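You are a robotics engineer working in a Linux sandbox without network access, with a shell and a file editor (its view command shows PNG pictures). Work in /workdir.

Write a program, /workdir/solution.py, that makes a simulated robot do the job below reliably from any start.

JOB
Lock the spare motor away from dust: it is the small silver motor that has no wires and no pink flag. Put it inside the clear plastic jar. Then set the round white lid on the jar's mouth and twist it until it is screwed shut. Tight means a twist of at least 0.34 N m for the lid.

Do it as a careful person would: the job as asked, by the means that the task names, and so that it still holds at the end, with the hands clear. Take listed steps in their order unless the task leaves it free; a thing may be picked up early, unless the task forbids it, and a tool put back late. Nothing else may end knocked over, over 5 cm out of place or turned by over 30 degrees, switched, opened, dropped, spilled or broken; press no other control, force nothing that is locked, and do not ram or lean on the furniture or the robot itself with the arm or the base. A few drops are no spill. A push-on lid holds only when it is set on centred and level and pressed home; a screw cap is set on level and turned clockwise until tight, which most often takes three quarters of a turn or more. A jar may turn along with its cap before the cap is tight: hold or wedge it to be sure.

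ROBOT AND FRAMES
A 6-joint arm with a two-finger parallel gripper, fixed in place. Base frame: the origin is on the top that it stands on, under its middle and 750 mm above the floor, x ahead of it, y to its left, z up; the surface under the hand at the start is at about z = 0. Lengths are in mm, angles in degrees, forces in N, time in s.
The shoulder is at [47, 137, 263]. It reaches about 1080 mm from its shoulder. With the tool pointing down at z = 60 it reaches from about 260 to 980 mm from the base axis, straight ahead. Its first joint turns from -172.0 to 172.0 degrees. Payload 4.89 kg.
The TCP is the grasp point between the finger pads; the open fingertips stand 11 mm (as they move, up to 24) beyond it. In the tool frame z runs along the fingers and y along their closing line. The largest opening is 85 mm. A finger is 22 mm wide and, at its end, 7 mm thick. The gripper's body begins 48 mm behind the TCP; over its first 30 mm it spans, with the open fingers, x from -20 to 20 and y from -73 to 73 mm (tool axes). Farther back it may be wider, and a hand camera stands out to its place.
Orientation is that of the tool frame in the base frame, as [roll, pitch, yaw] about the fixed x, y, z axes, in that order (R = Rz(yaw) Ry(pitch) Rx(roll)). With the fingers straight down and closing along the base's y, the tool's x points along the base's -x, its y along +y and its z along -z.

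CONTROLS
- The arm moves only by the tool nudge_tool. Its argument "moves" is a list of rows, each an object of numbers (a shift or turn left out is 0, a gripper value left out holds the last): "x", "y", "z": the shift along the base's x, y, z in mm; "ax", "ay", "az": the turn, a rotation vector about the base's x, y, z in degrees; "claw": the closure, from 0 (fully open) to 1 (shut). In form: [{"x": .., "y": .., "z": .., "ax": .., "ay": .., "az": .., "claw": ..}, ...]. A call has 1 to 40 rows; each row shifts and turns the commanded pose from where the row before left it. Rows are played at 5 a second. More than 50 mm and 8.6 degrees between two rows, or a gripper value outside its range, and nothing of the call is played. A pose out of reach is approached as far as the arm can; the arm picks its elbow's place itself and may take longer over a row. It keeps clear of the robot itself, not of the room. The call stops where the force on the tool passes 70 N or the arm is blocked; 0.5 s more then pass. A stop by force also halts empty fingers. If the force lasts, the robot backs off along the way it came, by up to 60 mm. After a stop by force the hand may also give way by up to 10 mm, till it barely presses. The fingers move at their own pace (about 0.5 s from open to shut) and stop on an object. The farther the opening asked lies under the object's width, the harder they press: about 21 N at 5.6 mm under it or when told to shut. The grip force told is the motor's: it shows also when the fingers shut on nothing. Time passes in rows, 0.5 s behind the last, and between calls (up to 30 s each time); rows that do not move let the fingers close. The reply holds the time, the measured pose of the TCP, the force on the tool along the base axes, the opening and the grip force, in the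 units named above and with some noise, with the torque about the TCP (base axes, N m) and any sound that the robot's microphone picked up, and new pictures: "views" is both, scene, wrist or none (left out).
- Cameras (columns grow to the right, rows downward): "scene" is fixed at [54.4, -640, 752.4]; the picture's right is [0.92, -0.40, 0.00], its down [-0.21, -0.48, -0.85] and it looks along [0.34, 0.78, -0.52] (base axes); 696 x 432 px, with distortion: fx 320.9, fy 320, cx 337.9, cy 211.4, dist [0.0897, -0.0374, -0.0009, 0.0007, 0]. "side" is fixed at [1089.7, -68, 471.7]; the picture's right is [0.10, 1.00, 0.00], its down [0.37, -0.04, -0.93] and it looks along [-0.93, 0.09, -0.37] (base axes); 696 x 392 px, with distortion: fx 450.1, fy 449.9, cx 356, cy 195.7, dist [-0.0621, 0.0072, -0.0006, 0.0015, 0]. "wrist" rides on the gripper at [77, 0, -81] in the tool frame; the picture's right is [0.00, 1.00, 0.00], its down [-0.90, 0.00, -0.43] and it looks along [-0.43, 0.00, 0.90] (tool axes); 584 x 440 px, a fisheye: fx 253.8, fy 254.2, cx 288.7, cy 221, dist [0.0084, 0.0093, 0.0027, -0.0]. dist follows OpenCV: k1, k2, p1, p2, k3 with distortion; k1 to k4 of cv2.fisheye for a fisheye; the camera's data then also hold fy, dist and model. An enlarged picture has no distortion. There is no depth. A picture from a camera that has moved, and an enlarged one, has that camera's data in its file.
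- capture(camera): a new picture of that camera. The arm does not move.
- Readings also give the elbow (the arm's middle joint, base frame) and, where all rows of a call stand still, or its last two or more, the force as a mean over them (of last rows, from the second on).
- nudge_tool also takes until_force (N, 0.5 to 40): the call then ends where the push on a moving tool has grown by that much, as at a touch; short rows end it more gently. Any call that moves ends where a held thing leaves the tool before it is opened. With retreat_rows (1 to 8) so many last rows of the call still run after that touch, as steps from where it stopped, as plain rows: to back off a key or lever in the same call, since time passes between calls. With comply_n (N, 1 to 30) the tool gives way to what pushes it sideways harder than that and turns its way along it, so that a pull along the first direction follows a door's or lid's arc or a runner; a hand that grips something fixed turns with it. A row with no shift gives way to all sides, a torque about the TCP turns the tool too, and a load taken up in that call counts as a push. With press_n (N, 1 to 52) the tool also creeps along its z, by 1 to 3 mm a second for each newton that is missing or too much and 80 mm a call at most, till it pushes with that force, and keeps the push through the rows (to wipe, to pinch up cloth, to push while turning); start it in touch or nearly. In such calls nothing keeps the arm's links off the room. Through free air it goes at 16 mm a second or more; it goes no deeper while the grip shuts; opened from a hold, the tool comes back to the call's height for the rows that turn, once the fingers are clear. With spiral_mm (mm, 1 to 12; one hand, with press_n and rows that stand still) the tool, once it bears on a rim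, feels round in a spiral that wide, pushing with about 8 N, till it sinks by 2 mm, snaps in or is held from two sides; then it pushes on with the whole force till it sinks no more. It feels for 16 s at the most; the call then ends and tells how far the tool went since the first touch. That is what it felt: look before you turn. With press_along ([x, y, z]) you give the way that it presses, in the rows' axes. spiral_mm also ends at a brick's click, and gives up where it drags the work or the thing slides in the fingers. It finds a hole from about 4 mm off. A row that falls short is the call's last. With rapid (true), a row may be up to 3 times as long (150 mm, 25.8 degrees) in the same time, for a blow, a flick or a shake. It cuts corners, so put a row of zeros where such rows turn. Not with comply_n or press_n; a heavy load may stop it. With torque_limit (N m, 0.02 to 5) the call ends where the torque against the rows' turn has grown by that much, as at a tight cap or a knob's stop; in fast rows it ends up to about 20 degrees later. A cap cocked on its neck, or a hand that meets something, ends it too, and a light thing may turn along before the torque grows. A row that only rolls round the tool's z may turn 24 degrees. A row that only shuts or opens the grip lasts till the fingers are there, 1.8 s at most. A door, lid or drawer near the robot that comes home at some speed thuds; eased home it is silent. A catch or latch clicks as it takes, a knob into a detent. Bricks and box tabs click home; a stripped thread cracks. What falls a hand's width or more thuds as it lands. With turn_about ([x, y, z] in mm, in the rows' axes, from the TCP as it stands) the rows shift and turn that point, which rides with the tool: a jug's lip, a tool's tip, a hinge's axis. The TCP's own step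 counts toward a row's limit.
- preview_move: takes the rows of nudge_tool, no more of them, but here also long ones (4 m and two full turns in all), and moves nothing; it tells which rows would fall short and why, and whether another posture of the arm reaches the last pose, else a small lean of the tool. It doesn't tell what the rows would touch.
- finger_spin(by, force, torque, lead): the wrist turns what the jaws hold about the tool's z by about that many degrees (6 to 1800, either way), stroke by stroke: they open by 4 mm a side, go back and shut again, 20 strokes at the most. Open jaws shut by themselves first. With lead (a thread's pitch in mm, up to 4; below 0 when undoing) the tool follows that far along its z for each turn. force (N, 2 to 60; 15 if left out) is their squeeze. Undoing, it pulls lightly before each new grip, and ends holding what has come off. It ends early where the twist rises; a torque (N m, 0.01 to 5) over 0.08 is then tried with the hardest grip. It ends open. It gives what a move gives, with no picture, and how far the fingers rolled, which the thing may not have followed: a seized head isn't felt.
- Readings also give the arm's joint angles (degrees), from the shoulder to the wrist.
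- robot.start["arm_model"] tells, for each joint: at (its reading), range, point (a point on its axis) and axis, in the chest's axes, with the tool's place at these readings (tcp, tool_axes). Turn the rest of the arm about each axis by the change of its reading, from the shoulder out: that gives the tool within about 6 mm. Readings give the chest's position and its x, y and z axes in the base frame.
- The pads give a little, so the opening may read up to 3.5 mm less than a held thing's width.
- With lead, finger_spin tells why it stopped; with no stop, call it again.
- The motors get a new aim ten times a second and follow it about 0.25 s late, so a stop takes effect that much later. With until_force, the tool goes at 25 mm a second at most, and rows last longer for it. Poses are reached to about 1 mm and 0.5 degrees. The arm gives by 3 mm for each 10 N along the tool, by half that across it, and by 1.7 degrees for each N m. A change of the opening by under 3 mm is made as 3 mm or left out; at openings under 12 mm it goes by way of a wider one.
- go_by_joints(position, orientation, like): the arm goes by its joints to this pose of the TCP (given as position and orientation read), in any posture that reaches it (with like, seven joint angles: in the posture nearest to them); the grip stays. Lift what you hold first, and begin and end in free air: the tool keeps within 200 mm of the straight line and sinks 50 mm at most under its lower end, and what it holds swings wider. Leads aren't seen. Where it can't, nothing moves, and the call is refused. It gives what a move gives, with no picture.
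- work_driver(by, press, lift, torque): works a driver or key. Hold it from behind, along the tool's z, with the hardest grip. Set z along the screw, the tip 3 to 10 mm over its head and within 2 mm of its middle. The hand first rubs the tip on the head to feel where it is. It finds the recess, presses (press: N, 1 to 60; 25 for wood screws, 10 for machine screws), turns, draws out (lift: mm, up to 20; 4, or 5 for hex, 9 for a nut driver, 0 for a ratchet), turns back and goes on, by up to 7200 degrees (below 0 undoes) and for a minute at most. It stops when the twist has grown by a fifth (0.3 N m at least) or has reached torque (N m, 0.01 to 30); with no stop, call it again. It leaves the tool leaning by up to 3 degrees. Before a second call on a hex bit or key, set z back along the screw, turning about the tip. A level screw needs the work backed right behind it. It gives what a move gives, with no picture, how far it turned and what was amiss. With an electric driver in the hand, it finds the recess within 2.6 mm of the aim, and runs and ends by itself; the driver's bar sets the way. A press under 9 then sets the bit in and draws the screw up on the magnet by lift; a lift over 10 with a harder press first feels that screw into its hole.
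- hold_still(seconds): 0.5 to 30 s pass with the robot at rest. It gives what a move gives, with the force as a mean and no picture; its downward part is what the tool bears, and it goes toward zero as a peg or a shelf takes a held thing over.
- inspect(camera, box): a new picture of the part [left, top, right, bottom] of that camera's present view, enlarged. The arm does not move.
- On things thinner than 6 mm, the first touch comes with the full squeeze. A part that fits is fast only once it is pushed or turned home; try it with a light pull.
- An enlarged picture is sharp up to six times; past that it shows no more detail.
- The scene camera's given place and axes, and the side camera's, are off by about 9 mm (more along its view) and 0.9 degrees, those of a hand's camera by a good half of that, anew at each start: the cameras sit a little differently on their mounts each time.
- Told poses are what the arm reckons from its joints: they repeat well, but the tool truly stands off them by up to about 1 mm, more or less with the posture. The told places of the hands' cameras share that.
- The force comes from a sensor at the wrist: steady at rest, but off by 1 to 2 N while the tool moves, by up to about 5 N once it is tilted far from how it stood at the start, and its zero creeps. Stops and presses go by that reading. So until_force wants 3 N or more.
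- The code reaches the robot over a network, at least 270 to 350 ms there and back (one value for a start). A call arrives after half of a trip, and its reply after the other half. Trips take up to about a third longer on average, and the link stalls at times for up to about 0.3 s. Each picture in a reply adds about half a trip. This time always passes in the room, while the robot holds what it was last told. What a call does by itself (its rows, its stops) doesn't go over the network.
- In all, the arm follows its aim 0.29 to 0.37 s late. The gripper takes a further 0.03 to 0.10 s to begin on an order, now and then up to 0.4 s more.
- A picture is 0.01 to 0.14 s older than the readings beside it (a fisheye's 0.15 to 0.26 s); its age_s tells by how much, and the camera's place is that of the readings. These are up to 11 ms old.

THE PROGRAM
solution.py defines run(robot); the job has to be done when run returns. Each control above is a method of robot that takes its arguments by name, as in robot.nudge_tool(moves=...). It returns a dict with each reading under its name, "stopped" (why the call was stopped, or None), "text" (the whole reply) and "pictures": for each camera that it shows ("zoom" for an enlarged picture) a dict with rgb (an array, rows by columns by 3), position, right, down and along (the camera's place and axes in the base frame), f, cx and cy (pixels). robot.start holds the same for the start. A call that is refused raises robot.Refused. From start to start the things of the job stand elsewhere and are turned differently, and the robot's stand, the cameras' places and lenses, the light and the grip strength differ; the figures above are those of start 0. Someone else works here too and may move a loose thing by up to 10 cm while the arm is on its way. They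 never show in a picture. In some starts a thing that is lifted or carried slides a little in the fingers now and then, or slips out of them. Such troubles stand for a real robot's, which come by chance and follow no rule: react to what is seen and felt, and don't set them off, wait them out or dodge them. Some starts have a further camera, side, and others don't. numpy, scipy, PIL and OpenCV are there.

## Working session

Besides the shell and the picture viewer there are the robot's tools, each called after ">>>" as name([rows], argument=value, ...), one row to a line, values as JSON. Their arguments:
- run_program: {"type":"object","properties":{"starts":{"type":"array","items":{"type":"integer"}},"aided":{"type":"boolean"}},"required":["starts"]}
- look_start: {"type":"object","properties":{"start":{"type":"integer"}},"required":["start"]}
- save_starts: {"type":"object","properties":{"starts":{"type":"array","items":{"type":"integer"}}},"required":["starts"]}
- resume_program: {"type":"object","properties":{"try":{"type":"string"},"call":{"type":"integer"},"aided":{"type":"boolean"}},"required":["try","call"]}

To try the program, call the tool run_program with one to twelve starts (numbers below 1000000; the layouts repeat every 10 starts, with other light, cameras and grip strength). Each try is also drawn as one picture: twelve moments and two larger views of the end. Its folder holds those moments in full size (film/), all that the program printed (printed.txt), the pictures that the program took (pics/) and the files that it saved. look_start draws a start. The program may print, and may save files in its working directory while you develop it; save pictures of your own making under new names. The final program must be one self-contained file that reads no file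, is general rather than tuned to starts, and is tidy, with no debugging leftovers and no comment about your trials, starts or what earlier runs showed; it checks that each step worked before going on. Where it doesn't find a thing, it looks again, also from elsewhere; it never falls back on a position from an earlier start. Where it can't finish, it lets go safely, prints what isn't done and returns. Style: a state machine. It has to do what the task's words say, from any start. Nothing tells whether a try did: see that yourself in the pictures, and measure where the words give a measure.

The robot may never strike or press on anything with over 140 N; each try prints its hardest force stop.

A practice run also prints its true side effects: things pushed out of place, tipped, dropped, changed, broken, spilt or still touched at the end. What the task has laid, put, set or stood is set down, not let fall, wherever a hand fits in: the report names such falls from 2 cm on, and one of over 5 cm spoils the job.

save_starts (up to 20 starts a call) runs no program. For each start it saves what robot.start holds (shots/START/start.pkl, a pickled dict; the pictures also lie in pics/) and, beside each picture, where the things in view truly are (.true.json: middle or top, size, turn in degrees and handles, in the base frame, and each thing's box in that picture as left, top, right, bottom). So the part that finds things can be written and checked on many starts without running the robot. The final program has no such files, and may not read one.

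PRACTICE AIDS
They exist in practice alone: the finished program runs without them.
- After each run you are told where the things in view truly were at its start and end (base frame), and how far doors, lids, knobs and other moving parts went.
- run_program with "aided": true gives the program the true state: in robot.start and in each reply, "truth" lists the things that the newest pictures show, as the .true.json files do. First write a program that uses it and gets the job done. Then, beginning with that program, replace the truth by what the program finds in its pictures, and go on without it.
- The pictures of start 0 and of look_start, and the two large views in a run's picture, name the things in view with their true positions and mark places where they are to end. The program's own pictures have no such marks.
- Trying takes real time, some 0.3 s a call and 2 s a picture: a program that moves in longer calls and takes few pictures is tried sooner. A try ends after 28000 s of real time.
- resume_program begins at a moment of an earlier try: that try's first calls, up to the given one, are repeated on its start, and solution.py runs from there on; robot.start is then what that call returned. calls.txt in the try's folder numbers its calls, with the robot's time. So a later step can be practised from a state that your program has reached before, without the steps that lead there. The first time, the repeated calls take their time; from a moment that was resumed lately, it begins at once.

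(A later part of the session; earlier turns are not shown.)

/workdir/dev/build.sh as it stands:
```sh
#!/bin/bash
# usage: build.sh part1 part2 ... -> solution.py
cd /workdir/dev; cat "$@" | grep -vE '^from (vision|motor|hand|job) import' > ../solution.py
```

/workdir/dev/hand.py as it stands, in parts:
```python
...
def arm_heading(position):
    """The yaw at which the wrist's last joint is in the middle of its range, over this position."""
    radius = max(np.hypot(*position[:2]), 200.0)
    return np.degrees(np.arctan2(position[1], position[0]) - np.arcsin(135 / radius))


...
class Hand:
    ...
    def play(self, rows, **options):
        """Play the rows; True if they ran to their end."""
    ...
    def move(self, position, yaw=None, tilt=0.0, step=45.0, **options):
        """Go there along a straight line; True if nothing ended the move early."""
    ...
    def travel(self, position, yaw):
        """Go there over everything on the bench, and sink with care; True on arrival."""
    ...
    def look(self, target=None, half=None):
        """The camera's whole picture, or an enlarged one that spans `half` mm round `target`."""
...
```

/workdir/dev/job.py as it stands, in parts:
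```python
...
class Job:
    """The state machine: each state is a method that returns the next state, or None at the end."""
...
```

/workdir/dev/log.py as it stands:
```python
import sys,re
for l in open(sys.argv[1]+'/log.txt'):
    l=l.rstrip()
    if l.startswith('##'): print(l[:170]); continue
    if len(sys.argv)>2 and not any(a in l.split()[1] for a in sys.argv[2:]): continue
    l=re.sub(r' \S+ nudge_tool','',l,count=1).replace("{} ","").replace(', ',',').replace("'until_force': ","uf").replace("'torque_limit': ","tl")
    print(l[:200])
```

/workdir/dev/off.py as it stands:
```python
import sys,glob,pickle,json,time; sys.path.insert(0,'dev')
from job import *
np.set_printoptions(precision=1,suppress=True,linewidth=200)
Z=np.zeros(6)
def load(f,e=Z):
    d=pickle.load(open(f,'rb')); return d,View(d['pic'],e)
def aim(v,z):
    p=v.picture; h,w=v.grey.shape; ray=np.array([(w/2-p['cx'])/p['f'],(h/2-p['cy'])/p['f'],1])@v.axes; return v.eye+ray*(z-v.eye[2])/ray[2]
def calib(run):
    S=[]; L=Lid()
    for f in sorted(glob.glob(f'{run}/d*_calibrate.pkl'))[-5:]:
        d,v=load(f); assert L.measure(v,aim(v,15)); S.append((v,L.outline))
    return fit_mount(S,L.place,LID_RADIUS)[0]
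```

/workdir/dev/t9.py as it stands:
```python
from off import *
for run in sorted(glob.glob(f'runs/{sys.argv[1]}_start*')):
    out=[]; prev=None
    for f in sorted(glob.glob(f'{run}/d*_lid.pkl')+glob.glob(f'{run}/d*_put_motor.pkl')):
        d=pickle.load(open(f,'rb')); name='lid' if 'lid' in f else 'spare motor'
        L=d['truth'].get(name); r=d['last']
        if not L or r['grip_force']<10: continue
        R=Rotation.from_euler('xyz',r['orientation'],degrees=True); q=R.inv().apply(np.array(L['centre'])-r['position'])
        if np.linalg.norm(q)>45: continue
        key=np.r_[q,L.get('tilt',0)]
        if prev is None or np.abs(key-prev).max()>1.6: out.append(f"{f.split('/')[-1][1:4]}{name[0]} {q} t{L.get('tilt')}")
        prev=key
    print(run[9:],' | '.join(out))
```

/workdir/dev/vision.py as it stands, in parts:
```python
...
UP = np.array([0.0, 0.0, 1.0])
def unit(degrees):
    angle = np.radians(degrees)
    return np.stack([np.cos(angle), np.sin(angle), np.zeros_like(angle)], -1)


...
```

>>> run_program(starts=[20,21,22,23,24,25,26,27,28,29,36,46], aided=true)

```text
start 20: the program ran to its end; ended at 200 s after 110 calls; force stops 0; side effects: none; picture: runs/023_start20/film.png
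truly, at the start (base frame, mm): spare motor middle [369.0, 73.0, 8.0], turned -39.0 degrees; parts jar middle [299.0, -161.0, 49.0], turned -100.0 degrees; right pad forward key middle [583.0, 6.0, 25.0], slid to -0.0 (shut 0.0, open 2.0); right pad inner key middle [572.0, -9.0, 25.0], slid to -0.0 (shut 0.0, open 2.0); right pad outer key middle [597.0, -7.0, 25.0], slid to -0.0 (shut 0.0, open 2.0); right pad reverse key middle [585.0, -22.0, 25.0], slid to -0.0 (shut 0.0, open 2.0); left pad inner key middle [532.0, -15.0, 25.0], slid to -0.0 (shut 0.0, open 2.0); left pad forward key middle [517.0, -2.0, 25.0], slid to -0.0 (shut 0.0, open 2.0); left pad reverse key middle [519.0, -29.0, 25.0], slid to -0.0 (shut 0.0, open 2.0); remote control lid middle [550.0, -20.0, 20.0], turned to -0.0 degrees (shut 0.0, open 125.0); left pad outer key middle [504.0, -16.0, 25.0], slid to -0.0 (shut 0.0, open 2.0); far small motor middle [554.0, 75.0, 8.0], turned -176.0 degrees; near small motor middle [617.0, 31.0, 8.0], turned -172.0 degrees; far gear motor middle [572.0, 86.0, 5.0], turned 176.0 degrees; remote control middle [551.0, -18.0, 10.0], turned 6.0 degrees; lithium cell middle [553.0, -40.0, 9.0], turned 6.0 degrees
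truly, at the end (base frame, mm): spare motor middle [299.0, -161.0, 12.0], turned -171.0 degrees; parts jar middle [298.0, -162.0, 49.0], turned -128.0 degrees; lid middle [298.0, -162.0, 94.0], turned 46.0 degrees; left pad reverse key middle [519.0, -29.0, 25.0], slid to -0.0 (shut 0.0, open 2.0); left pad outer key middle [504.0, -16.0, 25.0], slid to -0.0 (shut 0.0, open 2.0); left pad inner key middle [532.0, -15.0, 25.0], slid to -0.0 (shut 0.0, open 2.0); left pad forward key middle [517.0, -2.0, 25.0], slid to -0.0 (shut 0.0, open 2.0); lithium cell middle [553.0, -40.0, 9.0], turned 6.0 degrees; remote control lid middle [550.0, -20.0, 20.0], turned to -0.0 degrees (shut 0.0, open 125.0); remote control middle [551.0, -18.0, 10.0], turned 6.0 degrees; right pad inner key middle [572.0, -9.0, 25.0], slid to -0.0 (shut 0.0, open 2.0); right pad reverse key middle [585.0, -22.0, 25.0], slid to -0.0 (shut 0.0, open 2.0); right pad forward key middle [583.0, 6.0, 25.0], slid to -0.0 (shut 0.0, open 2.0); right pad outer key middle [597.0, -7.0, 25.0], slid to -0.0 (shut 0.0, open 2.0); bottle cap middle [291.0, 130.0, 10.0], turned 30.0 degrees; far small motor flag middle [554.0, 70.0, 8.0], turned to 0.0 degrees (shut 0.0, open 360.0)
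truly, parts that move: right pad forward key slides from 0 (shut) to 2 (open) mm: -0 at the start, -0 to -0 on the way, -0 at the end; right pad inner key slides from 0 (shut) to 2 (open) mm: -0 at the start, -0 to -0 on the way, -0 at the end; right pad outer key slides from 0 (shut) to 2 (open) mm: -0 at the start, -0 to -0 on the way, -0 at the end; right pad reverse key slides from 0 (shut) to 2 (open) mm: -0 at the start, -0 to -0 on the way, -0 at the end; left pad inner key slides from 0 (shut) to 2 (open) mm: -0 at the start, -0 to -0 on the way, -0 at the end; left pad forward key slides from 0 (shut) to 2 (open) mm: -0 at the start, -0 to -0 on the way, -0 at the end; left pad reverse key slides from 0 (shut) to 2 (open) mm: -0 at the start, -0 to -0 on the way, -0 at the end; remote control lid turns from 0 (shut) to 125 (open) degrees: -0 at the start, -0 to -0 on the way, -0 at the end
done

start 21: the program ran to its end; ended at 205 s after 113 calls; force stops 0; side effects: none; picture: runs/023_start21/film.png
truly, at the start (base frame, mm): spare motor middle [456.0, 73.0, 8.0], turned 145.0 degrees; parts jar middle [462.0, -311.0, 49.0], turned 84.0 degrees; lid middle [650.0, -210.0, 8.0], turned 0.0 degrees; left pad reverse key middle [569.0, -29.0, 25.0], slid to -0.0 (shut 0.0, open 2.0); right pad reverse key middle [635.0, -22.0, 25.0], slid to -0.0 (shut 0.0, open 2.0); left pad inner key middle [582.0, -15.0, 25.0], slid to -0.0 (shut 0.0, open 2.0); left pad outer key middle [554.0, -16.0, 25.0], slid to -0.0 (shut 0.0, open 2.0); remote control lid middle [600.0, -20.0, 20.0], turned to -0.0 degrees (shut 0.0, open 125.0); lithium cell middle [603.0, -40.0, 9.0], turned 6.0 degrees; right pad inner key middle [622.0, -9.0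, 25.0], slid to -0.0 (shut 0.0, open 2.0); left pad forward key middle [567.0, -2.0, 25.0], slid to -0.0 (shut 0.0, open 2.0); right pad outer key middle [647.0, -7.0, 25.0], slid to -0.0 (shut 0.0, open 2.0); right pad forward key middle [633.0, 6.0, 25.0], slid to -0.0 (shut 0.0, open 2.0); remote control middle [601.0, -18.0, 10.0], turned 6.0 degrees; near small motor middle [667.0, 31.0, 8.0], turned -172.0 degrees; near gear motor middle [686.0, 37.0, 5.0], turned -154.0 degrees
truly, at the end (base frame, mm): spare motor middle [461.0, -314.0, 12.0], turned 19.0 degrees; parts jar middle [460.0, -312.0, 49.0], turned 63.0 degrees; lid middle [460.0, -312.0, 94.0], turned 55.0 degrees; left pad reverse key middle [569.0, -29.0, 25.0], slid to -0.0 (shut 0.0, open 2.0); lithium cell middle [603.0, -40.0, 9.0], turned 6.0 degrees; left pad outer key middle [554.0, -16.0, 25.0], slid to -0.0 (shut 0.0, open 2.0); left pad inner key middle [582.0, -15.0, 25.0], slid to -0.0 (shut 0.0, open 2.0); remote control lid middle [600.0, -20.0, 20.0], turned to -0.0 degrees (shut 0.0, open 125.0); right pad reverse key middle [635.0, -22.0, 25.0], slid to -0.0 (shut 0.0, open 2.0); left pad forward key middle [567.0, -2.0, 25.0], slid to -0.0 (shut 0.0, open 2.0); remote control middle [601.0, -18.0, 10.0], turned 6.0 degrees; right pad inner key middle [622.0, -9.0, 25.0], slid to -0.0 (shut 0.0, open 2.0); right pad outer key middle [647.0, -7.0, 25.0], slid to -0.0 (shut 0.0, open 2.0)
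truly, parts that move: left pad reverse key slides from 0 (shut) to 2 (open) mm: -0 at the start, -0 to -0 on the way, -0 at the end; right pad reverse key slides from 0 (shut) to 2 (open) mm: -0 at the start, -0 to -0 on the way, -0 at the end; left pad inner key slides from 0 (shut) to 2 (open) mm: -0 at the start, -0 to -0 on the way, -0 at the end; left pad outer key slides from 0 (shut) to 2 (open) mm: -0 at the start, -0 to -0 on the way, -0 at the end; remote control lid turns from 0 (shut) to 125 (open) degrees: -0 at the start, -0 to -0 on the way, -0 at the end; right pad inner key slides from 0 (shut) to 2 (open) mm: -0 at the start, -0 to -0 on the way, -0 at the end; left pad forward key slides from 0 (shut) to 2 (open) mm: -0 at the start, -0 to -0 on the way, -0 at the end; right pad outer key slides from 0 (shut) to 2 (open) mm: -0 at the start, -0 to -0 on the way, -0 at the end
done

start 22: the program ran to its end; ended at 227 s after 128 calls; force stops 0; side effects: none; picture: runs/023_start22/film.png
truly, at the start (base frame, mm): spare motor middle [479.0, 185.0, 8.0], turned -55.0 degrees; parts jar middle [300.0, -260.0, 49.0], turned -90.0 degrees; right pad forward key middle [583.0, 6.0, 25.0], slid to -0.0 (shut 0.0, open 2.0); left pad forward key middle [517.0, -2.0, 25.0], slid to -0.0 (shut 0.0, open 2.0); right pad inner key middle [572.0, -9.0, 25.0], slid to -0.0 (shut 0.0, open 2.0); left pad inner key middle [532.0, -15.0, 25.0], slid to -0.0 (shut 0.0, open 2.0); right pad outer key middle [597.0, -7.0, 25.0], slid to -0.0 (shut 0.0, open 2.0); left pad outer key middle [504.0, -16.0, 25.0], slid to -0.0 (shut 0.0, open 2.0); far small motor middle [554.0, 75.0, 8.0], turned -176.0 degrees; right pad reverse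 key middle [585.0, -22.0, 25.0], slid to -0.0 (shut 0.0, open 2.0); left pad reverse key middle [519.0, -29.0, 25.0], slid to -0.0 (shut 0.0, open 2.0); remote control lid middle [550.0, -20.0, 20.0], turned to -0.0 degrees (shut 0.0, open 125.0); wall lamp switch middle [420.0, 416.0, 559.0], turned to 12.0 degrees (shut -12.0, open 12.0); far gear motor middle [572.0, 86.0, 5.0], turned 176.0 degrees; green and black wire middle [573.0, 94.0, 4.0]; blue and red wire middle [574.0, 96.0, 3.0]
truly, at the end (base frame, mm): spare motor middle [302.0, -262.0, 12.0], turned -172.0 degrees; parts jar middle [301.0, -264.0, 49.0], turned -112.0 degrees; lid middle [301.0, -264.0, 94.0], turned 37.0 degrees; left pad reverse key middle [519.0, -29.0, 25.0], slid to -0.0 (shut 0.0, open 2.0); left pad outer key middle [504.0, -16.0, 25.0], slid to -0.0 (shut 0.0, open 2.0); left pad inner key middle [532.0, -15.0, 25.0], slid to -0.0 (shut 0.0, open 2.0); lithium cell middle [553.0, -40.0, 9.0], turned 6.0 degrees; left pad forward key middle [517.0, -2.0, 25.0], slid to -0.0 (shut 0.0, open 2.0); remote control lid middle [550.0, -20.0, 20.0], turned to -0.0 degrees (shut 0.0, open 125.0); remote control middle [551.0, -18.0, 10.0], turned 6.0 degrees
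truly, parts that move: right pad forward key slides from 0 (shut) to 2 (open) mm: -0 at the start, -0 to -0 on the way, -0 at the end; left pad forward key slides from 0 (shut) to 2 (open) mm: -0 at the start, -0 to -0 on the way, -0 at the end; right pad inner key slides from 0 (shut) to 2 (open) mm: -0 at the start, -0 to -0 on the way, -0 at the end; left pad inner key slides from 0 (shut) to 2 (open) mm: -0 at the start, -0 to -0 on the way, -0 at the end; right pad outer key slides from 0 (shut) to 2 (open) mm: -0 at the start, -0 to -0 on the way, -0 at the end; left pad outer key slides from 0 (shut) to 2 (open) mm: -0 at the start, -0 to -0 on the way, -0 at the end; right pad reverse key slides from 0 (shut) to 2 (open) mm: -0 at the start, -0 to -0 on the way, -0 at the end; left pad reverse key slides from 0 (shut) to 2 (open) mm: -0 at the start, -0 to -0 on the way, -0 at the end
done

start 23: the program ran to its end; ended at 212 s after 111 calls; force stops 0; side effects: none; picture: runs/023_start23/film.png
truly, at the start (base frame, mm): spare motor middle [488.0, 1.0, 8.0], turned -21.0 degrees; parts jar middle [321.0, -109.0, 49.0], turned 9.0 degrees; green and black wire middle [637.0, 130.0, 3.0]; blue and red wire middle [638.0, 129.0, 3.0]; blue and red wire middle [624.0, 96.0, 3.0]; green and black wire middle [623.0, 94.0, 4.0]; far gear motor middle [622.0, 86.0, 5.0], turned 176.0 degrees; far small motor middle [604.0, 75.0, 8.0], turned -176.0 degrees; right pad forward key middle [633.0, 6.0, 25.0], slid to -0.0 (shut 0.0, open 2.0); tape roll middle [480.0, 182.0, 5.0], turned 0.0 degrees; left pad forward key middle [567.0, -2.0, 25.0], slid to -0.0 (shut 0.0, open 2.0); right pad inner key middle [622.0, -9.0, 25.0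], slid to -0.0 (shut 0.0, open 2.0); right pad outer key middle [647.0, -7.0, 25.0], slid to -0.0 (shut 0.0, open 2.0); left pad inner key middle [582.0, -15.0, 25.0], slid to -0.0 (shut 0.0, open 2.0); near small motor middle [667.0, 31.0, 8.0], turned -172.0 degrees; left pad outer key middle [554.0, -16.0, 25.0], slid to -0.0 (shut 0.0, open 2.0)
truly, at the end (base frame, mm): spare motor middle [319.0, -105.0, 12.0], turned -163.0 degrees; parts jar middle [319.0, -108.0, 49.0], turned -23.0 degrees; lid middle [319.0, -108.0, 94.0], turned 51.0 degrees; left pad outer key middle [554.0, -16.0, 25.0], slid to -0.0 (shut 0.0, open 2.0); left pad reverse key middle [569.0, -29.0, 25.0], slid to -0.0 (shut 0.0, open 2.0); left pad forward key middle [567.0, -2.0, 25.0], slid to -0.0 (shut 0.0, open 2.0); left pad inner key middle [582.0, -15.0, 25.0], slid to -0.0 (shut 0.0, open 2.0); remote control lid middle [600.0, -20.0, 20.0], turned to -0.0 degrees (shut 0.0, open 125.0); lithium cell middle [603.0, -40.0, 9.0], turned 6.0 degrees; remote control middle [601.0, -18.0, 10.0], turned 6.0 degrees; right pad inner key middle [622.0, -9.0, 25.0], slid to -0.0 (shut 0.0, open 2.0); right pad reverse key middle [635.0, -22.0, 25.0], slid to -0.0 (shut 0.0, open 2.0); bottle cap middle [341.0, 130.0, 10.0], turned 30.0 degrees; right pad forward key middle [633.0, 6.0, 25.0], slid to -0.0 (shut 0.0, open 2.0); right pad outer key middle [647.0, -7.0, 25.0], slid to -0.0 (shut 0.0, open 2.0); bottle cap middle [287.0, 130.0, 10.0], turned 0.0 degrees
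truly, parts that move: right pad forward key slides from 0 (shut) to 2 (open) mm: -0 at the start, -0 to -0 on the way, -0 at the end; left pad forward key slides from 0 (shut) to 2 (open) mm: -0 at the start, -0 to -0 on the way, -0 at the end; right pad inner key slides from 0 (shut) to 2 (open) mm: -0 at the start, -0 to -0 on the way, -0 at the end; right pad outer key slides from 0 (shut) to 2 (open) mm: -0 at the start, -0 to -0 on the way, -0 at the end; left pad inner key slides from 0 (shut) to 2 (open) mm: -0 at the start, -0 to -0 on the way, -0 at the end; left pad outer key slides from 0 (shut) to 2 (open) mm: -0 at the start, -0 to -0 on the way, -0 at the end; left pad reverse key slides from 0 (shut) to 2 (open) mm: -0 at the start, -0 to -0 on the way, -0 at the end; remote control lid turns from 0 (shut) to 125 (open) degrees: -0 at the start, -0 to -0 on the way, -0 at the end
done

start 24: the program ran to its end; ended at 196 s after 111 calls; force stops 0; side effects: none; picture: runs/023_start24/film.png
truly, at the start (base frame, mm): spare motor middle [409.0, 59.0, 8.0], turned -59.0 degrees; parts jar middle [287.0, -205.0, 49.0], turned -3.0 degrees; left pad outer key middle [554.0, -16.0, 25.0], slid to -0.0 (shut 0.0, open 2.0); left pad forward key middle [567.0, -2.0, 25.0], slid to -0.0 (shut 0.0, open 2.0); left pad reverse key middle [569.0, -29.0, 25.0], slid to -0.0 (shut 0.0, open 2.0); left pad inner key middle [582.0, -15.0, 25.0], slid to -0.0 (shut 0.0, open 2.0); remote control lid middle [600.0, -20.0, 20.0], turned to -0.0 degrees (shut 0.0, open 125.0); right pad inner key middle [622.0, -9.0, 25.0], slid to -0.0 (shut 0.0, open 2.0); right pad reverse key middle [635.0, -22.0, 25.0], slid to -0.0 (shut 0.0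, open 2.0); right pad forward key middle [633.0, 6.0, 25.0], slid to -0.0 (shut 0.0, open 2.0); right pad outer key middle [647.0, -7.0, 25.0], slid to -0.0 (shut 0.0, open 2.0); lithium cell middle [603.0, -40.0, 9.0], turned 6.0 degrees; remote control middle [601.0, -18.0, 10.0], turned 6.0 degrees; far small motor middle [604.0, 75.0, 8.0], turned -176.0 degrees; far gear motor middle [622.0, 86.0, 5.0], turned 176.0 degrees; near small motor middle [667.0, 31.0, 8.0], turned -172.0 degrees
truly, at the end (base frame, mm): spare motor middle [277.0, -199.0, 12.0], turned -175.0 degrees; parts jar middle [287.0, -205.0, 49.0], turned -31.0 degrees; lid middle [287.0, -205.0, 94.0], turned 38.0 degrees; left pad outer key middle [554.0, -16.0, 25.0], slid to -0.0 (shut 0.0, open 2.0); left pad reverse key middle [569.0, -29.0, 25.0], slid to -0.0 (shut 0.0, open 2.0); left pad forward key middle [567.0, -2.0, 25.0], slid to -0.0 (shut 0.0, open 2.0); left pad inner key middle [582.0, -15.0, 25.0], slid to -0.0 (shut 0.0, open 2.0); lithium cell middle [603.0, -40.0, 9.0], turned 6.0 degrees; remote control lid middle [600.0, -20.0, 20.0], turned to -0.0 degrees (shut 0.0, open 125.0); remote control middle [601.0, -18.0, 10.0], turned 6.0 degrees
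truly, parts that move: left pad outer key slides from 0 (shut) to 2 (open) mm: -0 at the start, -0 to -0 on the way, -0 at the end; left pad forward key slides from 0 (shut) to 2 (open) mm: -0 at the start, -0 to -0 on the way, -0 at the end; left pad reverse key slides from 0 (shut) to 2 (open) mm: -0 at the start, -0 to -0 on the way, -0 at the end; left pad inner key slides from 0 (shut) to 2 (open) mm: -0 at the start, -0 to -0 on the way, -0 at the end; remote control lid turns from 0 (shut) to 125 (open) degrees: -0 at the start, -0 to -0 on the way, -0 at the end; right pad inner key slides from 0 (shut) to 2 (open) mm: -0 at the start, -0 to -0 on the way, -0 at the end; right pad reverse key slides from 0 (shut) to 2 (open) mm: -0 at the start, -0 to -0 on the way, -0 at the end; right pad forward key slides from 0 (shut) to 2 (open) mm: -0 at the start, -0 to -0 on the way, -0 at the end
done

start 25: the program ran to its end; ended at 219 s after 123 calls; force stops 0; side effects: none; picture: runs/023_start25/film.png
truly, at the start (base frame, mm): spare motor middle [486.0, 54.0, 8.0], turned -19.0 degrees; parts jar middle [369.0, -205.0, 49.0], turned -147.0 degrees
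truly, at the end (base frame, mm): spare motor middle [369.0, -204.0, 12.0], turned -156.0 degrees; parts jar middle [371.0, -206.0, 49.0], turned -166.0 degrees; lid middle [371.0, -206.0, 94.0], turned 56.0 degrees; left pad reverse key middle [569.0, -29.0, 25.0], slid to -0.0 (shut 0.0, open 2.0); left pad outer key middle [554.0, -16.0, 25.0], slid to -0.0 (shut 0.0, open 2.0); left pad inner key middle [582.0, -15.0, 25.0], slid to -0.0 (shut 0.0, open 2.0); left pad forward key middle [567.0, -2.0, 25.0], slid to -0.0 (shut 0.0, open 2.0); lithium cell middle [603.0, -40.0, 9.0], turned 6.0 degrees; remote control lid middle [600.0, -20.0, 20.0], turned to -0.0 degrees (shut 0.0, open 125.0); remote control middle [601.0, -18.0, 10.0], turned 6.0 degrees; right pad reverse key middle [635.0, -22.0, 25.0], slid to -0.0 (shut 0.0, open 2.0); right pad inner key middle [622.0, -9.0, 25.0], slid to -0.0 (shut 0.0, open 2.0); right pad outer key middle [647.0, -7.0, 25.0], slid to -0.0 (shut 0.0, open 2.0); right pad forward key middle [633.0, 6.0, 25.0], slid to -0.0 (shut 0.0, open 2.0)
truly, parts that move: left pad outer key slides from 0 (shut) to 2 (open) mm: -0 at the start, -0 to -0 on the way, -0 at the end; left pad reverse key slides from 0 (shut) to 2 (open) mm: -0 at the start, -0 to -0 on the way, -0 at the end; left pad forward key slides from 0 (shut) to 2 (open) mm: -0 at the start, -0 to -0 on the way, -0 at the end; left pad inner key slides from 0 (shut) to 2 (open) mm: -0 at the start, -0 to -0 on the way, -0 at the end; remote control lid turns from 0 (shut) to 125 (open) degrees: -0 at the start, -0 to -0 on the way, -0 at the end; right pad inner key slides from 0 (shut) to 2 (open) mm: -0 at the start, -0 to -0 on the way, -0 at the end; right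 pad reverse key slides from 0 (shut) to 2 (open) mm: -0 at the start, -0 to -0 on the way, -0 at the end; right pad forward key slides from 0 (shut) to 2 (open) mm: -0 at the start, -0 to -0 on the way, -0 at the end
done

start 26: the program ran to its end; ended at 205 s after 111 calls; force stops 0; side effects: none; picture: runs/023_start26/film.png
truly, at the start (base frame, mm): spare motor middle [419.0, -58.0, 8.0], turned 84.0 degrees; parts jar middle [256.0, -213.0, 49.0], turned 57.0 degrees; green and black wire middle [537.0, 130.0, 3.0]; blue and red wire middle [538.0, 129.0, 3.0]; blue and red wire middle [524.0, 96.0, 3.0]; green and black wire middle [523.0, 94.0, 4.0]; far gear motor middle [522.0, 86.0, 5.0], turned 176.0 degrees; far small motor middle [504.0, 75.0, 8.0], turned -176.0 degrees; far small motor flag middle [504.0, 70.0, 8.0], turned to 0.0 degrees (shut 0.0, open 360.0); right pad forward key middle [533.0, 6.0, 25.0], slid to -0.0 (shut 0.0, open 2.0); right pad outer key middle [547.0, -7.0, 25.0], slid to -0.0 (shut 0.0, open 2.0); near small motor middle [567.0, 31.0, 8.0], turned -172.0 degrees; right pad inner key middle [522.0, -9.0, 25.0], slid to -0.0 (shut 0.0, open 2.0); near gear motor middle [586.0, 37.0, 5.0], turned -154.0 degrees; left pad forward key middle [467.0, -2.0, 25.0], slid to -0.0 (shut 0.0, open 2.0); right pad reverse key middle [535.0, -22.0, 25.0], slid to -0.0 (shut 0.0, open 2.0)
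truly, at the end (base frame, mm): spare motor middle [256.0, -216.0, 12.0], turned 2.0 degrees; parts jar middle [256.0, -213.0, 49.0], turned 34.0 degrees; lid middle [256.0, -213.0, 94.0], turned 39.0 degrees; left pad reverse key middle [469.0, -29.0, 25.0], slid to -0.0 (shut 0.0, open 2.0); left pad outer key middle [454.0, -16.0, 25.0], slid to -0.0 (shut 0.0, open 2.0); left pad inner key middle [482.0, -15.0, 25.0], slid to -0.0 (shut 0.0, open 2.0); left pad forward key middle [467.0, -2.0, 25.0], slid to -0.0 (shut 0.0, open 2.0); lithium cell middle [503.0, -40.0, 9.0], turned 6.0 degrees; remote control lid middle [500.0, -20.0, 20.0], turned to -0.0 degrees (shut 0.0, open 125.0); remote control middle [501.0, -18.0, 10.0], turned 6.0 degrees; right pad reverse key middle [535.0, -22.0, 25.0], slid to -0.0 (shut 0.0, open 2.0); right pad inner key middle [522.0, -9.0, 25.0], slid to -0.0 (shut 0.0, open 2.0); right pad outer key middle [547.0, -7.0, 25.0], slid to -0.0 (shut 0.0, open 2.0); right pad forward key middle [533.0, 6.0, 25.0], slid to -0.0 (shut 0.0, open 2.0)
truly, parts that move: far small motor flag turns from 0 (shut) to 360 (open) degrees: 0 at the start, 0 to 0 on the way, 0 at the end; right pad forward key slides from 0 (shut) to 2 (open) mm: -0 at the start, -0 to -0 on the way, -0 at the end; right pad outer key slides from 0 (shut) to 2 (open) mm: -0 at the start, -0 to -0 on the way, -0 at the end; right pad inner key slides from 0 (shut) to 2 (open) mm: -0 at the start, -0 to -0 on the way, -0 at the end; left pad forward key slides from 0 (shut) to 2 (open) mm: -0 at the start, -0 to -0 on the way, -0 at the end; right pad reverse key slides from 0 (shut) to 2 (open) mm: -0 at the start, -0 to -0 on the way, -0 at the end; left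 pad reverse key slides from 0 (shut) to 2 (open) mm: -0 at the start, -0 to -0 on the way, -0 at the end; left pad inner key slides from 0 (shut) to 2 (open) mm: -0 at the start, -0 to -0 on the way, -0 at the end
done

start 27: the program ran to its end; ended at 230 s after 133 calls; force stops 0; side effects: none; picture: runs/023_start27/film.png
truly, at the start (base frame, mm): spare motor middle [375.0, -50.0, 8.0], turned -137.0 degrees; parts jar middle [364.0, -214.0, 49.0], turned -103.0 degrees
truly, at the end (base frame, mm): spare motor middle [354.0, -216.0, 12.0], turned -160.0 degrees; parts jar middle [364.0, -215.0, 49.0], turned -123.0 degrees; lid middle [364.0, -215.0, 94.0], turned 43.0 degrees; left pad reverse key middle [569.0, -29.0, 25.0], slid to -0.0 (shut 0.0, open 2.0); left pad outer key middle [554.0, -16.0, 25.0], slid to -0.0 (shut 0.0, open 2.0); left pad inner key middle [582.0, -15.0, 25.0], slid to -0.0 (shut 0.0, open 2.0); left pad forward key middle [567.0, -2.0, 25.0], slid to -0.0 (shut 0.0, open 2.0); lithium cell middle [603.0, -40.0, 9.0], turned 6.0 degrees; remote control lid middle [600.0, -20.0, 20.0], turned to -0.0 degrees (shut 0.0, open 125.0); remote control middle [601.0, -18.0, 10.0], turned 6.0 degrees; right pad reverse key middle [635.0, -22.0, 25.0], slid to -0.0 (shut 0.0, open 2.0); right pad inner key middle [622.0, -9.0, 25.0], slid to -0.0 (shut 0.0, open 2.0); right pad outer key middle [647.0, -7.0, 25.0], slid to -0.0 (shut 0.0, open 2.0); right pad forward key middle [633.0, 6.0, 25.0], slid to -0.0 (shut 0.0, open 2.0)
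truly, parts that move: left pad outer key slides from 0 (shut) to 2 (open) mm: -0 at the start, -0 to -0 on the way, -0 at the end; left pad reverse key slides from 0 (shut) to 2 (open) mm: -0 at the start, -0 to -0 on the way, -0 at the end; left pad forward key slides from 0 (shut) to 2 (open) mm: -0 at the start, -0 to -0 on the way, -0 at the end; left pad inner key slides from 0 (shut) to 2 (open) mm: -0 at the start, -0 to -0 on the way, -0 at the end; remote control lid turns from 0 (shut) to 125 (open) degrees: -0 at the start, -0 to -0 on the way, -0 at the end; right pad inner key slides from 0 (shut) to 2 (open) mm: -0 at the start, -0 to -0 on the way, -0 at the end; spare motor shaft turns from 0 (shut) to 360 (open) degrees: -0 at the start, -0 to -0 on the way, -0 at the end; right pad reverse key slides from 0 (shut) to 2 (open) mm: -0 at the start, -0 to -0 on the way, -0 at the end
done

start 28: the program ran to its end; ended at 203 s after 113 calls; force stops 0; side effects: none; picture: runs/023_start28/film.png
truly, at the start (base frame, mm): spare motor middle [536.0, -90.0, 8.0], turned 168.0 degrees; parts jar middle [425.0, -214.0, 49.0], turned -95.0 degrees
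truly, at the end (base frame, mm): spare motor middle [424.0, -214.0, 12.0], turned -154.0 degrees; parts jar middle [426.0, -215.0, 49.0], turned -115.0 degrees; lid middle [426.0, -215.0, 94.0], turned 60.0 degrees; left pad reverse key middle [519.0, -29.0, 25.0], slid to -0.0 (shut 0.0, open 2.0); left pad outer key middle [504.0, -16.0, 25.0], slid to -0.0 (shut 0.0, open 2.0); lithium cell middle [553.0, -40.0, 9.0], turned 6.0 degrees; left pad inner key middle [532.0, -15.0, 25.0], slid to -0.0 (shut 0.0, open 2.0); remote control lid middle [550.0, -20.0, 20.0], turned to -0.0 degrees (shut 0.0, open 125.0); right pad reverse key middle [585.0, -22.0, 25.0], slid to -0.0 (shut 0.0, open 2.0); left pad forward key middle [517.0, -2.0, 25.0], slid to -0.0 (shut 0.0, open 2.0); right pad inner key middle [572.0, -9.0, 25.0], slid to -0.0 (shut 0.0, open 2.0); remote control middle [551.0, -18.0, 10.0], turned 6.0 degrees; right pad outer key middle [597.0, -7.0, 25.0], slid to -0.0 (shut 0.0, open 2.0); right pad forward key middle [583.0, 6.0, 25.0], slid to -0.0 (shut 0.0, open 2.0); near small motor flag middle [617.0, 26.0, 8.0], turned to -0.0 degrees (shut 0.0, open 360.0); near small motor middle [617.0, 31.0, 8.0], turned -172.0 degrees
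truly, parts that move: left pad outer key slides from 0 (shut) to 2 (open) mm: -0 at the start, -0 to -0 on the way, -0 at the end; left pad reverse key slides from 0 (shut) to 2 (open) mm: -0 at the start, -0 to -0 on the way, -0 at the end; left pad forward key slides from 0 (shut) to 2 (open) mm: -0 at the start, -0 to -0 on the way, -0 at the end; left pad inner key slides from 0 (shut) to 2 (open) mm: -0 at the start, -0 to -0 on the way, -0 at the end; remote control lid turns from 0 (shut) to 125 (open) degrees: -0 at the start, -0 to -0 on the way, -0 at the end; right pad inner key slides from 0 (shut) to 2 (open) mm: -0 at the start, -0 to -0 on the way, -0 at the end; right pad reverse key slides from 0 (shut) to 2 (open) mm: -0 at the start, -0 to -0 on the way, -0 at the end; right pad forward key slides from 0 (shut) to 2 (open) mm: -0 at the start, -0 to -0 on the way, -0 at the end
done

start 29: the program ran to its end; ended at 210 s after 115 calls; force stops 0; side effects: none; picture: runs/023_start29/film.png
truly, at the start (base frame, mm): spare motor middle [408.0, 184.0, 8.0], turned -58.0 degrees; parts jar middle [276.0, -206.0, 49.0], turned 12.0 degrees; left pad outer key middle [504.0, -16.0, 25.0], slid to -0.0 (shut 0.0, open 2.0); left pad reverse key middle [519.0, -29.0, 25.0], slid to -0.0 (shut 0.0, open 2.0); left pad forward key middle [517.0, -2.0, 25.0], slid to -0.0 (shut 0.0, open 2.0); left pad inner key middle [532.0, -15.0, 25.0], slid to -0.0 (shut 0.0, open 2.0); remote control lid middle [550.0, -20.0, 20.0], turned to -0.0 degrees (shut 0.0, open 125.0); right pad inner key middle [572.0, -9.0, 25.0], slid to -0.0 (shut 0.0, open 2.0); right pad reverse key middle [585.0, -22.0, 25.0], slid to -0.0 (shut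 0.0, open 2.0); lithium cell middle [553.0, -40.0, 9.0], turned 6.0 degrees; right pad forward key middle [583.0, 6.0, 25.0], slid to -0.0 (shut 0.0, open 2.0); remote control middle [551.0, -18.0, 10.0], turned 6.0 degrees; right pad outer key middle [597.0, -7.0, 25.0], slid to -0.0 (shut 0.0, open 2.0); far small motor middle [554.0, 75.0, 8.0], turned -176.0 degrees; lid middle [600.0, -210.0, 8.0], turned 0.0 degrees; near small motor middle [617.0, 31.0, 8.0], turned -172.0 degrees
truly, at the end (base frame, mm): spare motor middle [275.0, -205.0, 12.0], turned -176.0 degrees; parts jar middle [275.0, -207.0, 49.0], turned -16.0 degrees; lid middle [275.0, -207.0, 94.0], turned 38.0 degrees; left pad reverse key middle [519.0, -29.0, 25.0], slid to -0.0 (shut 0.0, open 2.0); left pad outer key middle [504.0, -16.0, 25.0], slid to -0.0 (shut 0.0, open 2.0); left pad inner key middle [532.0, -15.0, 25.0], slid to -0.0 (shut 0.0, open 2.0); left pad forward key middle [517.0, -2.0, 25.0], slid to -0.0 (shut 0.0, open 2.0); lithium cell middle [553.0, -40.0, 9.0], turned 6.0 degrees; remote control lid middle [550.0, -20.0, 20.0], turned to -0.0 degrees (shut 0.0, open 125.0); remote control middle [551.0, -18.0, 10.0], turned 6.0 degrees; right pad inner key middle [572.0, -9.0, 25.0], slid to -0.0 (shut 0.0, open 2.0); right pad reverse key middle [585.0, -22.0, 25.0], slid to -0.0 (shut 0.0, open 2.0); right pad forward key middle [583.0, 6.0, 25.0], slid to -0.0 (shut 0.0, open 2.0); right pad outer key middle [597.0, -7.0, 25.0], slid to -0.0 (shut 0.0, open 2.0)
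truly, parts that move: left pad outer key slides from 0 (shut) to 2 (open) mm: -0 at the start, -0 to -0 on the way, -0 at the end; left pad reverse key slides from 0 (shut) to 2 (open) mm: -0 at the start, -0 to -0 on the way, -0 at the end; left pad forward key slides from 0 (shut) to 2 (open) mm: -0 at the start, -0 to -0 on the way, -0 at the end; left pad inner key slides from 0 (shut) to 2 (open) mm: -0 at the start, -0 to -0 on the way, -0 at the end; remote control lid turns from 0 (shut) to 125 (open) degrees: -0 at the start, -0 to -0 on the way, -0 at the end; right pad inner key slides from 0 (shut) to 2 (open) mm: -0 at the start, -0 to -0 on the way, -0 at the end; right pad reverse key slides from 0 (shut) to 2 (open) mm: -0 at the start, -0 to -0 on the way, -0 at the end; right pad forward key slides from 0 (shut) to 2 (open) mm: -0 at the start, -0 to -0 on the way, -0 at the end
done

start 36: the program ran to its end; ended at 199 s after 114 calls; force stops 0; side effects: none; picture: runs/023_start36/film.png
truly, at the start (base frame, mm): spare motor middle [419.0, -58.0, 8.0], turned 84.0 degrees; parts jar middle [256.0, -213.0, 49.0], turned 57.0 degrees
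truly, at the end (base frame, mm): spare motor middle [249.0, -217.0, 12.0], turned 4.0 degrees; parts jar middle [254.0, -214.0, 49.0], turned 35.0 degrees; lid middle [254.0, -214.0, 94.0], turned 39.0 degrees; left pad reverse key middle [469.0, -29.0, 25.0], slid to -0.0 (shut 0.0, open 2.0); left pad outer key middle [454.0, -16.0, 25.0], slid to -0.0 (shut 0.0, open 2.0); left pad inner key middle [482.0, -15.0, 25.0], slid to -0.0 (shut 0.0, open 2.0); left pad forward key middle [467.0, -2.0, 25.0], slid to -0.0 (shut 0.0, open 2.0); lithium cell middle [503.0, -40.0, 9.0], turned 6.0 degrees; remote control lid middle [500.0, -20.0, 20.0], turned to -0.0 degrees (shut 0.0, open 125.0); remote control middle [501.0, -18.0, 10.0], turned 6.0 degrees; right pad reverse key middle [535.0, -22.0, 25.0], slid to -0.0 (shut 0.0, open 2.0); right pad inner key middle [522.0, -9.0, 25.0], slid to -0.0 (shut 0.0, open 2.0); right pad outer key middle [547.0, -7.0, 25.0], slid to -0.0 (shut 0.0, open 2.0); right pad forward key middle [533.0, 6.0, 25.0], slid to -0.0 (shut 0.0, open 2.0)
truly, parts that move: left pad reverse key slides from 0 (shut) to 2 (open) mm: -0 at the start, -0 to -0 on the way, -0 at the end; left pad inner key slides from 0 (shut) to 2 (open) mm: -0 at the start, -0 to -0 on the way, -0 at the end; left pad outer key slides from 0 (shut) to 2 (open) mm: -0 at the start, -0 to -0 on the way, -0 at the end; left pad forward key slides from 0 (shut) to 2 (open) mm: -0 at the start, -0 to -0 on the way, -0 at the end; right pad inner key slides from 0 (shut) to 2 (open) mm: -0 at the start, -0 to -0 on the way, -0 at the end; right pad reverse key slides from 0 (shut) to 2 (open) mm: -0 at the start, -0 to -0 on the way, -0 at the end; remote control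 lid turns from 0 (shut) to 125 (open) degrees: -0 at the start, -0 to -0 on the way, -0 at the end; right pad forward key slides from 0 (shut) to 2 (open) mm: -0 at the start, -0 to -0 on the way, -0 at the end
done

start 46: the program ran to its end; ended at 205 s after 115 calls; force stops 0; side effects: none; picture: runs/023_start46/film.png
truly, at the start (base frame, mm): spare motor middle [419.0, -58.0, 8.0], turned 84.0 degrees; parts jar middle [256.0, -213.0, 49.0], turned 57.0 degrees; lid middle [550.0, -210.0, 8.0], turned 0.0 degrees; right pad reverse key middle [535.0, -22.0, 25.0], slid to -0.0 (shut 0.0, open 2.0); right pad outer key middle [547.0, -7.0, 25.0], slid to -0.0 (shut 0.0, open 2.0); left pad reverse key middle [469.0, -29.0, 25.0], slid to -0.0 (shut 0.0, open 2.0); right pad inner key middle [522.0, -9.0, 25.0], slid to -0.0 (shut 0.0, open 2.0); lithium cell middle [503.0, -40.0, 9.0], turned 6.0 degrees; remote control lid middle [500.0, -20.0, 20.0], turned to -0.0 degrees (shut 0.0, open 125.0); left pad inner key middle [482.0, -15.0, 25.0], slid to -0.0 (shut 0.0, open 2.0); right pad forward key middle [533.0, 6.0, 25.0], slid to -0.0 (shut 0.0, open 2.0); left pad outer key middle [454.0, -16.0, 25.0], slid to -0.0 (shut 0.0, open 2.0); left pad forward key middle [467.0, -2.0, 25.0], slid to -0.0 (shut 0.0, open 2.0); remote control middle [501.0, -18.0, 10.0], turned 6.0 degrees; near small motor middle [567.0, 31.0, 8.0], turned -172.0 degrees; near gear motor middle [586.0, 37.0, 5.0], turned -154.0 degrees
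truly, at the end (base frame, mm): spare motor middle [255.0, -215.0, 12.0], turned 7.0 degrees; parts jar middle [255.0, -213.0, 49.0], turned 38.0 degrees; lid middle [255.0, -213.0, 94.0], turned 43.0 degrees; left pad reverse key middle [469.0, -29.0, 25.0], slid to -0.0 (shut 0.0, open 2.0); left pad outer key middle [454.0, -16.0, 25.0], slid to -0.0 (shut 0.0, open 2.0); left pad inner key middle [482.0, -15.0, 25.0], slid to -0.0 (shut 0.0, open 2.0); left pad forward key middle [467.0, -2.0, 25.0], slid to -0.0 (shut 0.0, open 2.0); lithium cell middle [503.0, -40.0, 9.0], turned 6.0 degrees; remote control lid middle [500.0, -20.0, 20.0], turned to -0.0 degrees (shut 0.0, open 125.0); remote control middle [501.0, -18.0, 10.0], turned 6.0 degrees; right pad reverse key middle [535.0, -22.0, 25.0], slid to -0.0 (shut 0.0, open 2.0); right pad inner key middle [522.0, -9.0, 25.0], slid to -0.0 (shut 0.0, open 2.0); right pad outer key middle [547.0, -7.0, 25.0], slid to -0.0 (shut 0.0, open 2.0); right pad forward key middle [533.0, 6.0, 25.0], slid to -0.0 (shut 0.0, open 2.0)
truly, parts that move: right pad reverse key slides from 0 (shut) to 2 (open) mm: -0 at the start, -0 to -0 on the way, -0 at the end; right pad outer key slides from 0 (shut) to 2 (open) mm: -0 at the start, -0 to -0 on the way, -0 at the end; left pad reverse key slides from 0 (shut) to 2 (open) mm: -0 at the start, -0 to -0 on the way, -0 at the end; right pad inner key slides from 0 (shut) to 2 (open) mm: -0 at the start, -0 to -0 on the way, -0 at the end; remote control lid turns from 0 (shut) to 125 (open) degrees: -0 at the start, -0 to -0 on the way, -0 at the end; left pad inner key slides from 0 (shut) to 2 (open) mm: -0 at the start, -0 to -0 on the way, -0 at the end; right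 pad forward key slides from 0 (shut) to 2 (open) mm: -0 at the start, -0 to -0 on the way, -0 at the end; left pad outer key slides from 0 (shut) to 2 (open) mm: -0 at the start, -0 to -0 on the way, -0 at the end
done
```

```bash
cd /workdir; python dev/sum.py 023
```

```text
023_start20 .. [held [ 0.9 -0.6 -5.8] 0.7] [lid touch True [-0.1 -0.4 -0.5]] rundow [turned 258 False] tig [tighten touch [0.3 0.2 0. ]] [proof True 0.3] chelid [done] | run:0/0 tig:246/-12 che:263/-29
023_start21 .. [held [ 0.4 -1.5 -5.3] 0.6] [lid touch True [ 1. 0.2 -0.4]] rundow [turned 254 False] tig [tighten touch [0.3 0.4 0.4]] [proof True 0.4] chelid [done] | run:0/0 tig:246/-8 che:264/-22
023_start22 .. [held [-0.1 -0.8 -6.2] 1.4] [lid touch True [-0.4 0.1 -0.9]] rundow [turned 131 False] rundow [turned 125 False] tig [tighten touch [-0.5 -0.1 -0.1]] [proof True 0.6] chelid [done] | run:0/0 run:127/-4 tig:248/-9 che:271/-21
023_start23 .. [held [ 1.1 -0.1 -5.5] 1.0] [lid touch True [-0.2 0.4 -0.5]] rundow [turned 262 False] tig [tighten touch [-0.1 -0.8 0. ]] [proof True 0.8] chelid [done] | run:0/0 tig:246/-16 che:264/-32
023_start24 .. [held [ 0.5 0.1 -5.5] 1.4] [lid touch True [-0.3 1. -1.5]] rundow [turned 260 False] tig [tighten touch [-0.1 0.5 0. ]] [proof True 0.8] chelid [done] | run:0/0 tig:245/-15 che:266/-28
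023_start25 cal finthi picmot picmot putmot chemot piclid setlid [held [ 0.1 -1.5 -5.4] 1.5] [lid touch True [ 0.2 -0.2 -0.4]] rundow [turned 249 False] tig [tighten touch [-0.2 -0.6 0.1]] [proof True 0.4] chelid [done] | run:0/0 tig:246/-3 che:264/-18
023_start26 .. [held [ 0.8 -0.1 -6.1] 0.7] [lid touch True [ 0.1 -0.4 -1.2]] rundow [turned 253 False] tig [tighten touch [-0.6 0.4 0.2]] [proof True 0.7] chelid [done] | run:0/0 tig:247/-6 che:264/-23
023_start27 cal finthi picmot putmot chemot piclid putbac <70 topped in row 1: the held thing left the> piclid setlid [held [-0.1 0.6 -4.4] 0.8] [lid touch True [ 0.2 0.4 -0.3]] rundow [turned 250 False] tig [tighten touch [-0.4 0.3 0.2]] [proof True 0.8] chelid [done] | run:0/0 tig:246/-4 che:264/-20
023_start28 .. [held [-0.8 -0.7 -5.4] 1.0] [lid touch True [ 0.4 -0.2 -0.4]] rundow [turned 252 False] tig [tighten touch [0.1 0.4 0.3]] [proof True 0.3] chelid [done] | run:0/0 tig:246/-6 che:265/-20
023_start29 .. [held [-0.7 -0.8 -5. ] 1.2] [lid touch True [-0.4 0.3 -0.5]] rundow [turned 257 False] tig [tighten touch [-0.6 0.9 0. ]] [proof True 0.4] chelid [done] | run:0/0 tig:245/-12 che:263/-28
023_start36 .. [held [-0.7 -2.4 -6.4] 1.6] [lid touch True [-0.2 -0. -1.1]] rundow [turned 250 False] tig [tighten touch [-0.5 0.3 0.1]] [proof True 0.5] chelid [done] | run:0/0 tig:245/-5 che:263/-23
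023_start46 .. [held [ 0.6 -0. -4.5] 1.0] [lid touch True [-0. -0.6 -0.3]] rundow [turned 247 False] tig [tighten touch [-0.1 -0. 0.1]] [proof True 0.5] chelid [done] | run:0/0 tig:248/1 che:264/-19
```

```bash
cd /workdir; python dev/log.py runs/023_start27 pick_lid put_back | sed -n 12,30p | cut -c1-170; python dev/log.py runs/023_start22 run_down | sed -n 12,36p | grep -A1 -B1 'tl0' | cut -c1-170; python dev/t9.py 023
```

```text
63 3 t 98.3 p [649.8,-209.1,149.8] o [179.9,-0.1,150.1] F [0.4,0.8,0.8] Tz 0.0 w 85.2 0.2 j6 -2.0
64 19 {uf8} t 103.1 p [649.9,-208.9,54.6] o [179.9,-0.2,150.1] F [-0.2,0.2,0.7] Tz 0.0 w 85.2 0.1 j6 -2.0
65 1 t 104.2 p [650.0,-208.9,54.8] o [179.9,-0.1,150.1] F [-0.4,0.1,0.7] Tz 0.0 w 85.2 0.0 j6 -2.0
67 9 {uf4.0} t 107.5 p [650.3,-210.0,19.8] o [179.9,-0.2,150.1] F [-0.1,-0.9,0.7] Tz -0.01 w 85.2 0.1 j6 -2.1
68 2 t 109.7 p [650.1,-210.3,20.3] o [-179.7,0.1,150.1] F [-0.1,0.8,2.3] Tz -0.01 w 67.2 32.6 j6 -1.9
69 6 t 111.8 p [649.6,-209.8,149.1] o [179.7,0.0,150.1] F [0.0,0.7,-0.2] Tz -0.02 w 59.2 2.3 j6 -2.2
## state: put back
70 2 t 112.5 p [649.6,-209.7,149.0] o [179.7,0.0,150.1] F [0.1,0.5,-0.1] Tz -0.02 w 0.0 26.4 j6 -2.2 stopped in row 1: the held thing left the tool; the commanded pose is
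71 2 t 114.0 p [649.6,-209.7,149.0] o [179.7,0.0,150.1] F [-0.2,0.8,0.0] Tz -0.02 w 16.0 0.1 j6 -2.2
## state: pick lid
72 2 t 115.8 p [649.6,-209.7,148.9] o [179.7,0.0,150.1] F [-0.1,0.7,-0.1] Tz -0.02 w 85.2 0.1 j6 -2.2
73 3 t 117.4 p [717.3,-247.4,149.9] o [179.7,0.0,150.6] F [0.2,0.7,1.1] Tz -0.01 w 85.2 0.0 j6 -2.3
74 2 t 118.7 p [717.3,-247.4,149.9] o [-179.6,0.0,150.6] F [-0.3,0.5,1.0] Tz -0.01 w 85.2 0.1 j6 -2.1
75 pick_lid TRUTH {'lid': ([692.0,-137.0,8.0],-4.0,0)}
78 4 t 122.4 p [762.5,-163.9,150.2] o [-180.0,0.0,158.0] F [0.4,-0.2,0.4] Tz 0.0 w 85.2 0.0 j6 -1.8
79 2 t 123.7 p [762.5,-165.2,150.1] o [-180.0,0.0,158.0] F [0.2,0.2,0.4] Tz -0.01 w 85.2 0.1 j6 -1.9
81 3 t 125.8 p [692.5,-136.6,150.1] o [-180.0,0.1,159.7] F [0.0,0.6,0.5] Tz -0.01 w 85.2 0.1 j6 -3.8
82 20 {uf8} t 130.8 p [692.0,-136.6,54.1] o [-180.0,-0.1,159.7] F [0.0,0.7,1.3] Tz 0.0 w 85.2 0.0 j6 -3.8
83 1 t 131.9 p [692.0,-136.7,54.3] o [-180.0,0.0,159.7] F [-0.1,0.8,1.2] Tz 0.0 w 85.2 0.1 j6 -3.8
90 5 t 147.2 p [298.9,-261.1,110.0] o [-179.8,0.1,-90.6] F [0.4,1.4,14.0] Tz -0.01 w 68.0 34.5 j6 -159.3
91 39 {tl0.11} t 153.4 p [299.0,-260.4,108.8] o [180.0,0.2,138.5] F [-0.3,0.8,0.9] Tz -0.02 w 68.0 34.6 j6 -28.3 stopped in row 17: the torque grew by the amount asked; t
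## turned 131 False
start20 042s [ 2.9  0.8 19.6] t0 | 070l [ 1.2  0.2 13. ] t0
start21 042s [-3.6  0.6 20.7] t1 | 070l [-1.9  0.3 11.8] t0
start22 042s [ 3.7  0.2 18.7] t0 | 070l [ 0.4  0.2 12. ] t0
start23 042s [ 2.9 -0.2 19.6] t0 | 070l [-0.5 -0.1 12.3] t0
start24 042s [ 5.6  0.2 19.3] t1 | 070l [ 1.3 -0.4 11.3] t0
start25 053s [ 2.4  0.4 20.2] t1 | 081l [-0.1  0.3 12.7] t1
start26 043s [-2.2  0.2 20.1] t0 | 071l [ 0.5  0.6 12.9] t1
start27 042s [ 2.   0.1 20.5] t0 | 091l [ 0.7 -0.2 11.7] t0
start28 043s [ 1.4  0.1 20.9] t1 | 071l [ 1.   0.1 11.8] t1
start29 042s [ 1.3 -0.3 21.2] t1 | 070l [-0.5 -0.3 11.4] t1
start36 043s [-3.3 -0.  20.1] t0 | 074l [-0.9  0.1 12.5] t0
start46 043s [-1.7 -0.2 20.8] t0 | 071l [ 0.4  0.5 11.6] t0
```

```bash
cd /workdir; cat > dev/drop_motor.py <<'E'


MOST_VISITS = 40
_put = Job.put_motor
_rng = np.random.default_rng(5)
_count = [0]


def put_motor(self):
    hand = self.hand
    _count[0] += 1
    if _count[0] > 9:
        return _put(self)
    target = np.array([470., -190., 150.]) + [*_rng.uniform(-25, 25, 2), 0]
    hand.travel(target, arm_heading(target) + _rng.uniform(-90, 90))
    hand.play([{"ax": _rng.uniform(-6, 6), "ay": _rng.uniform(-6, 6)}] * 6)
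    way = unit(_rng.uniform(0, 360)) * _rng.uniform(0, 25)
    hand.held_width = None
    hand.play([{"x": way[0], "y": way[1]}, {"x": way[0], "y": way[1], "claw": 0.5}, {"x": way[0], "y": way[1]}, {}, {}])
    hand.move(hand.position)
    self.picked_at = None
    self.motor.place = None
    hand.travel(target + 100 * UP + 77 * unit(arm_heading(target)), arm_heading(target))
    hand.look()
    print("dropped", hand.robot.truth["spare motor"])
    return self.pick_motor


Job.put_motor = put_motor
Job.pick_lid = lambda self: None
E
dev/build.sh vision.py hand.py job.py drop_motor.py spy.py; sed -i 's/^MOST_VISITS = 40/MOST_VISITS = 14/' solution.py
```

```text
(no output)
```

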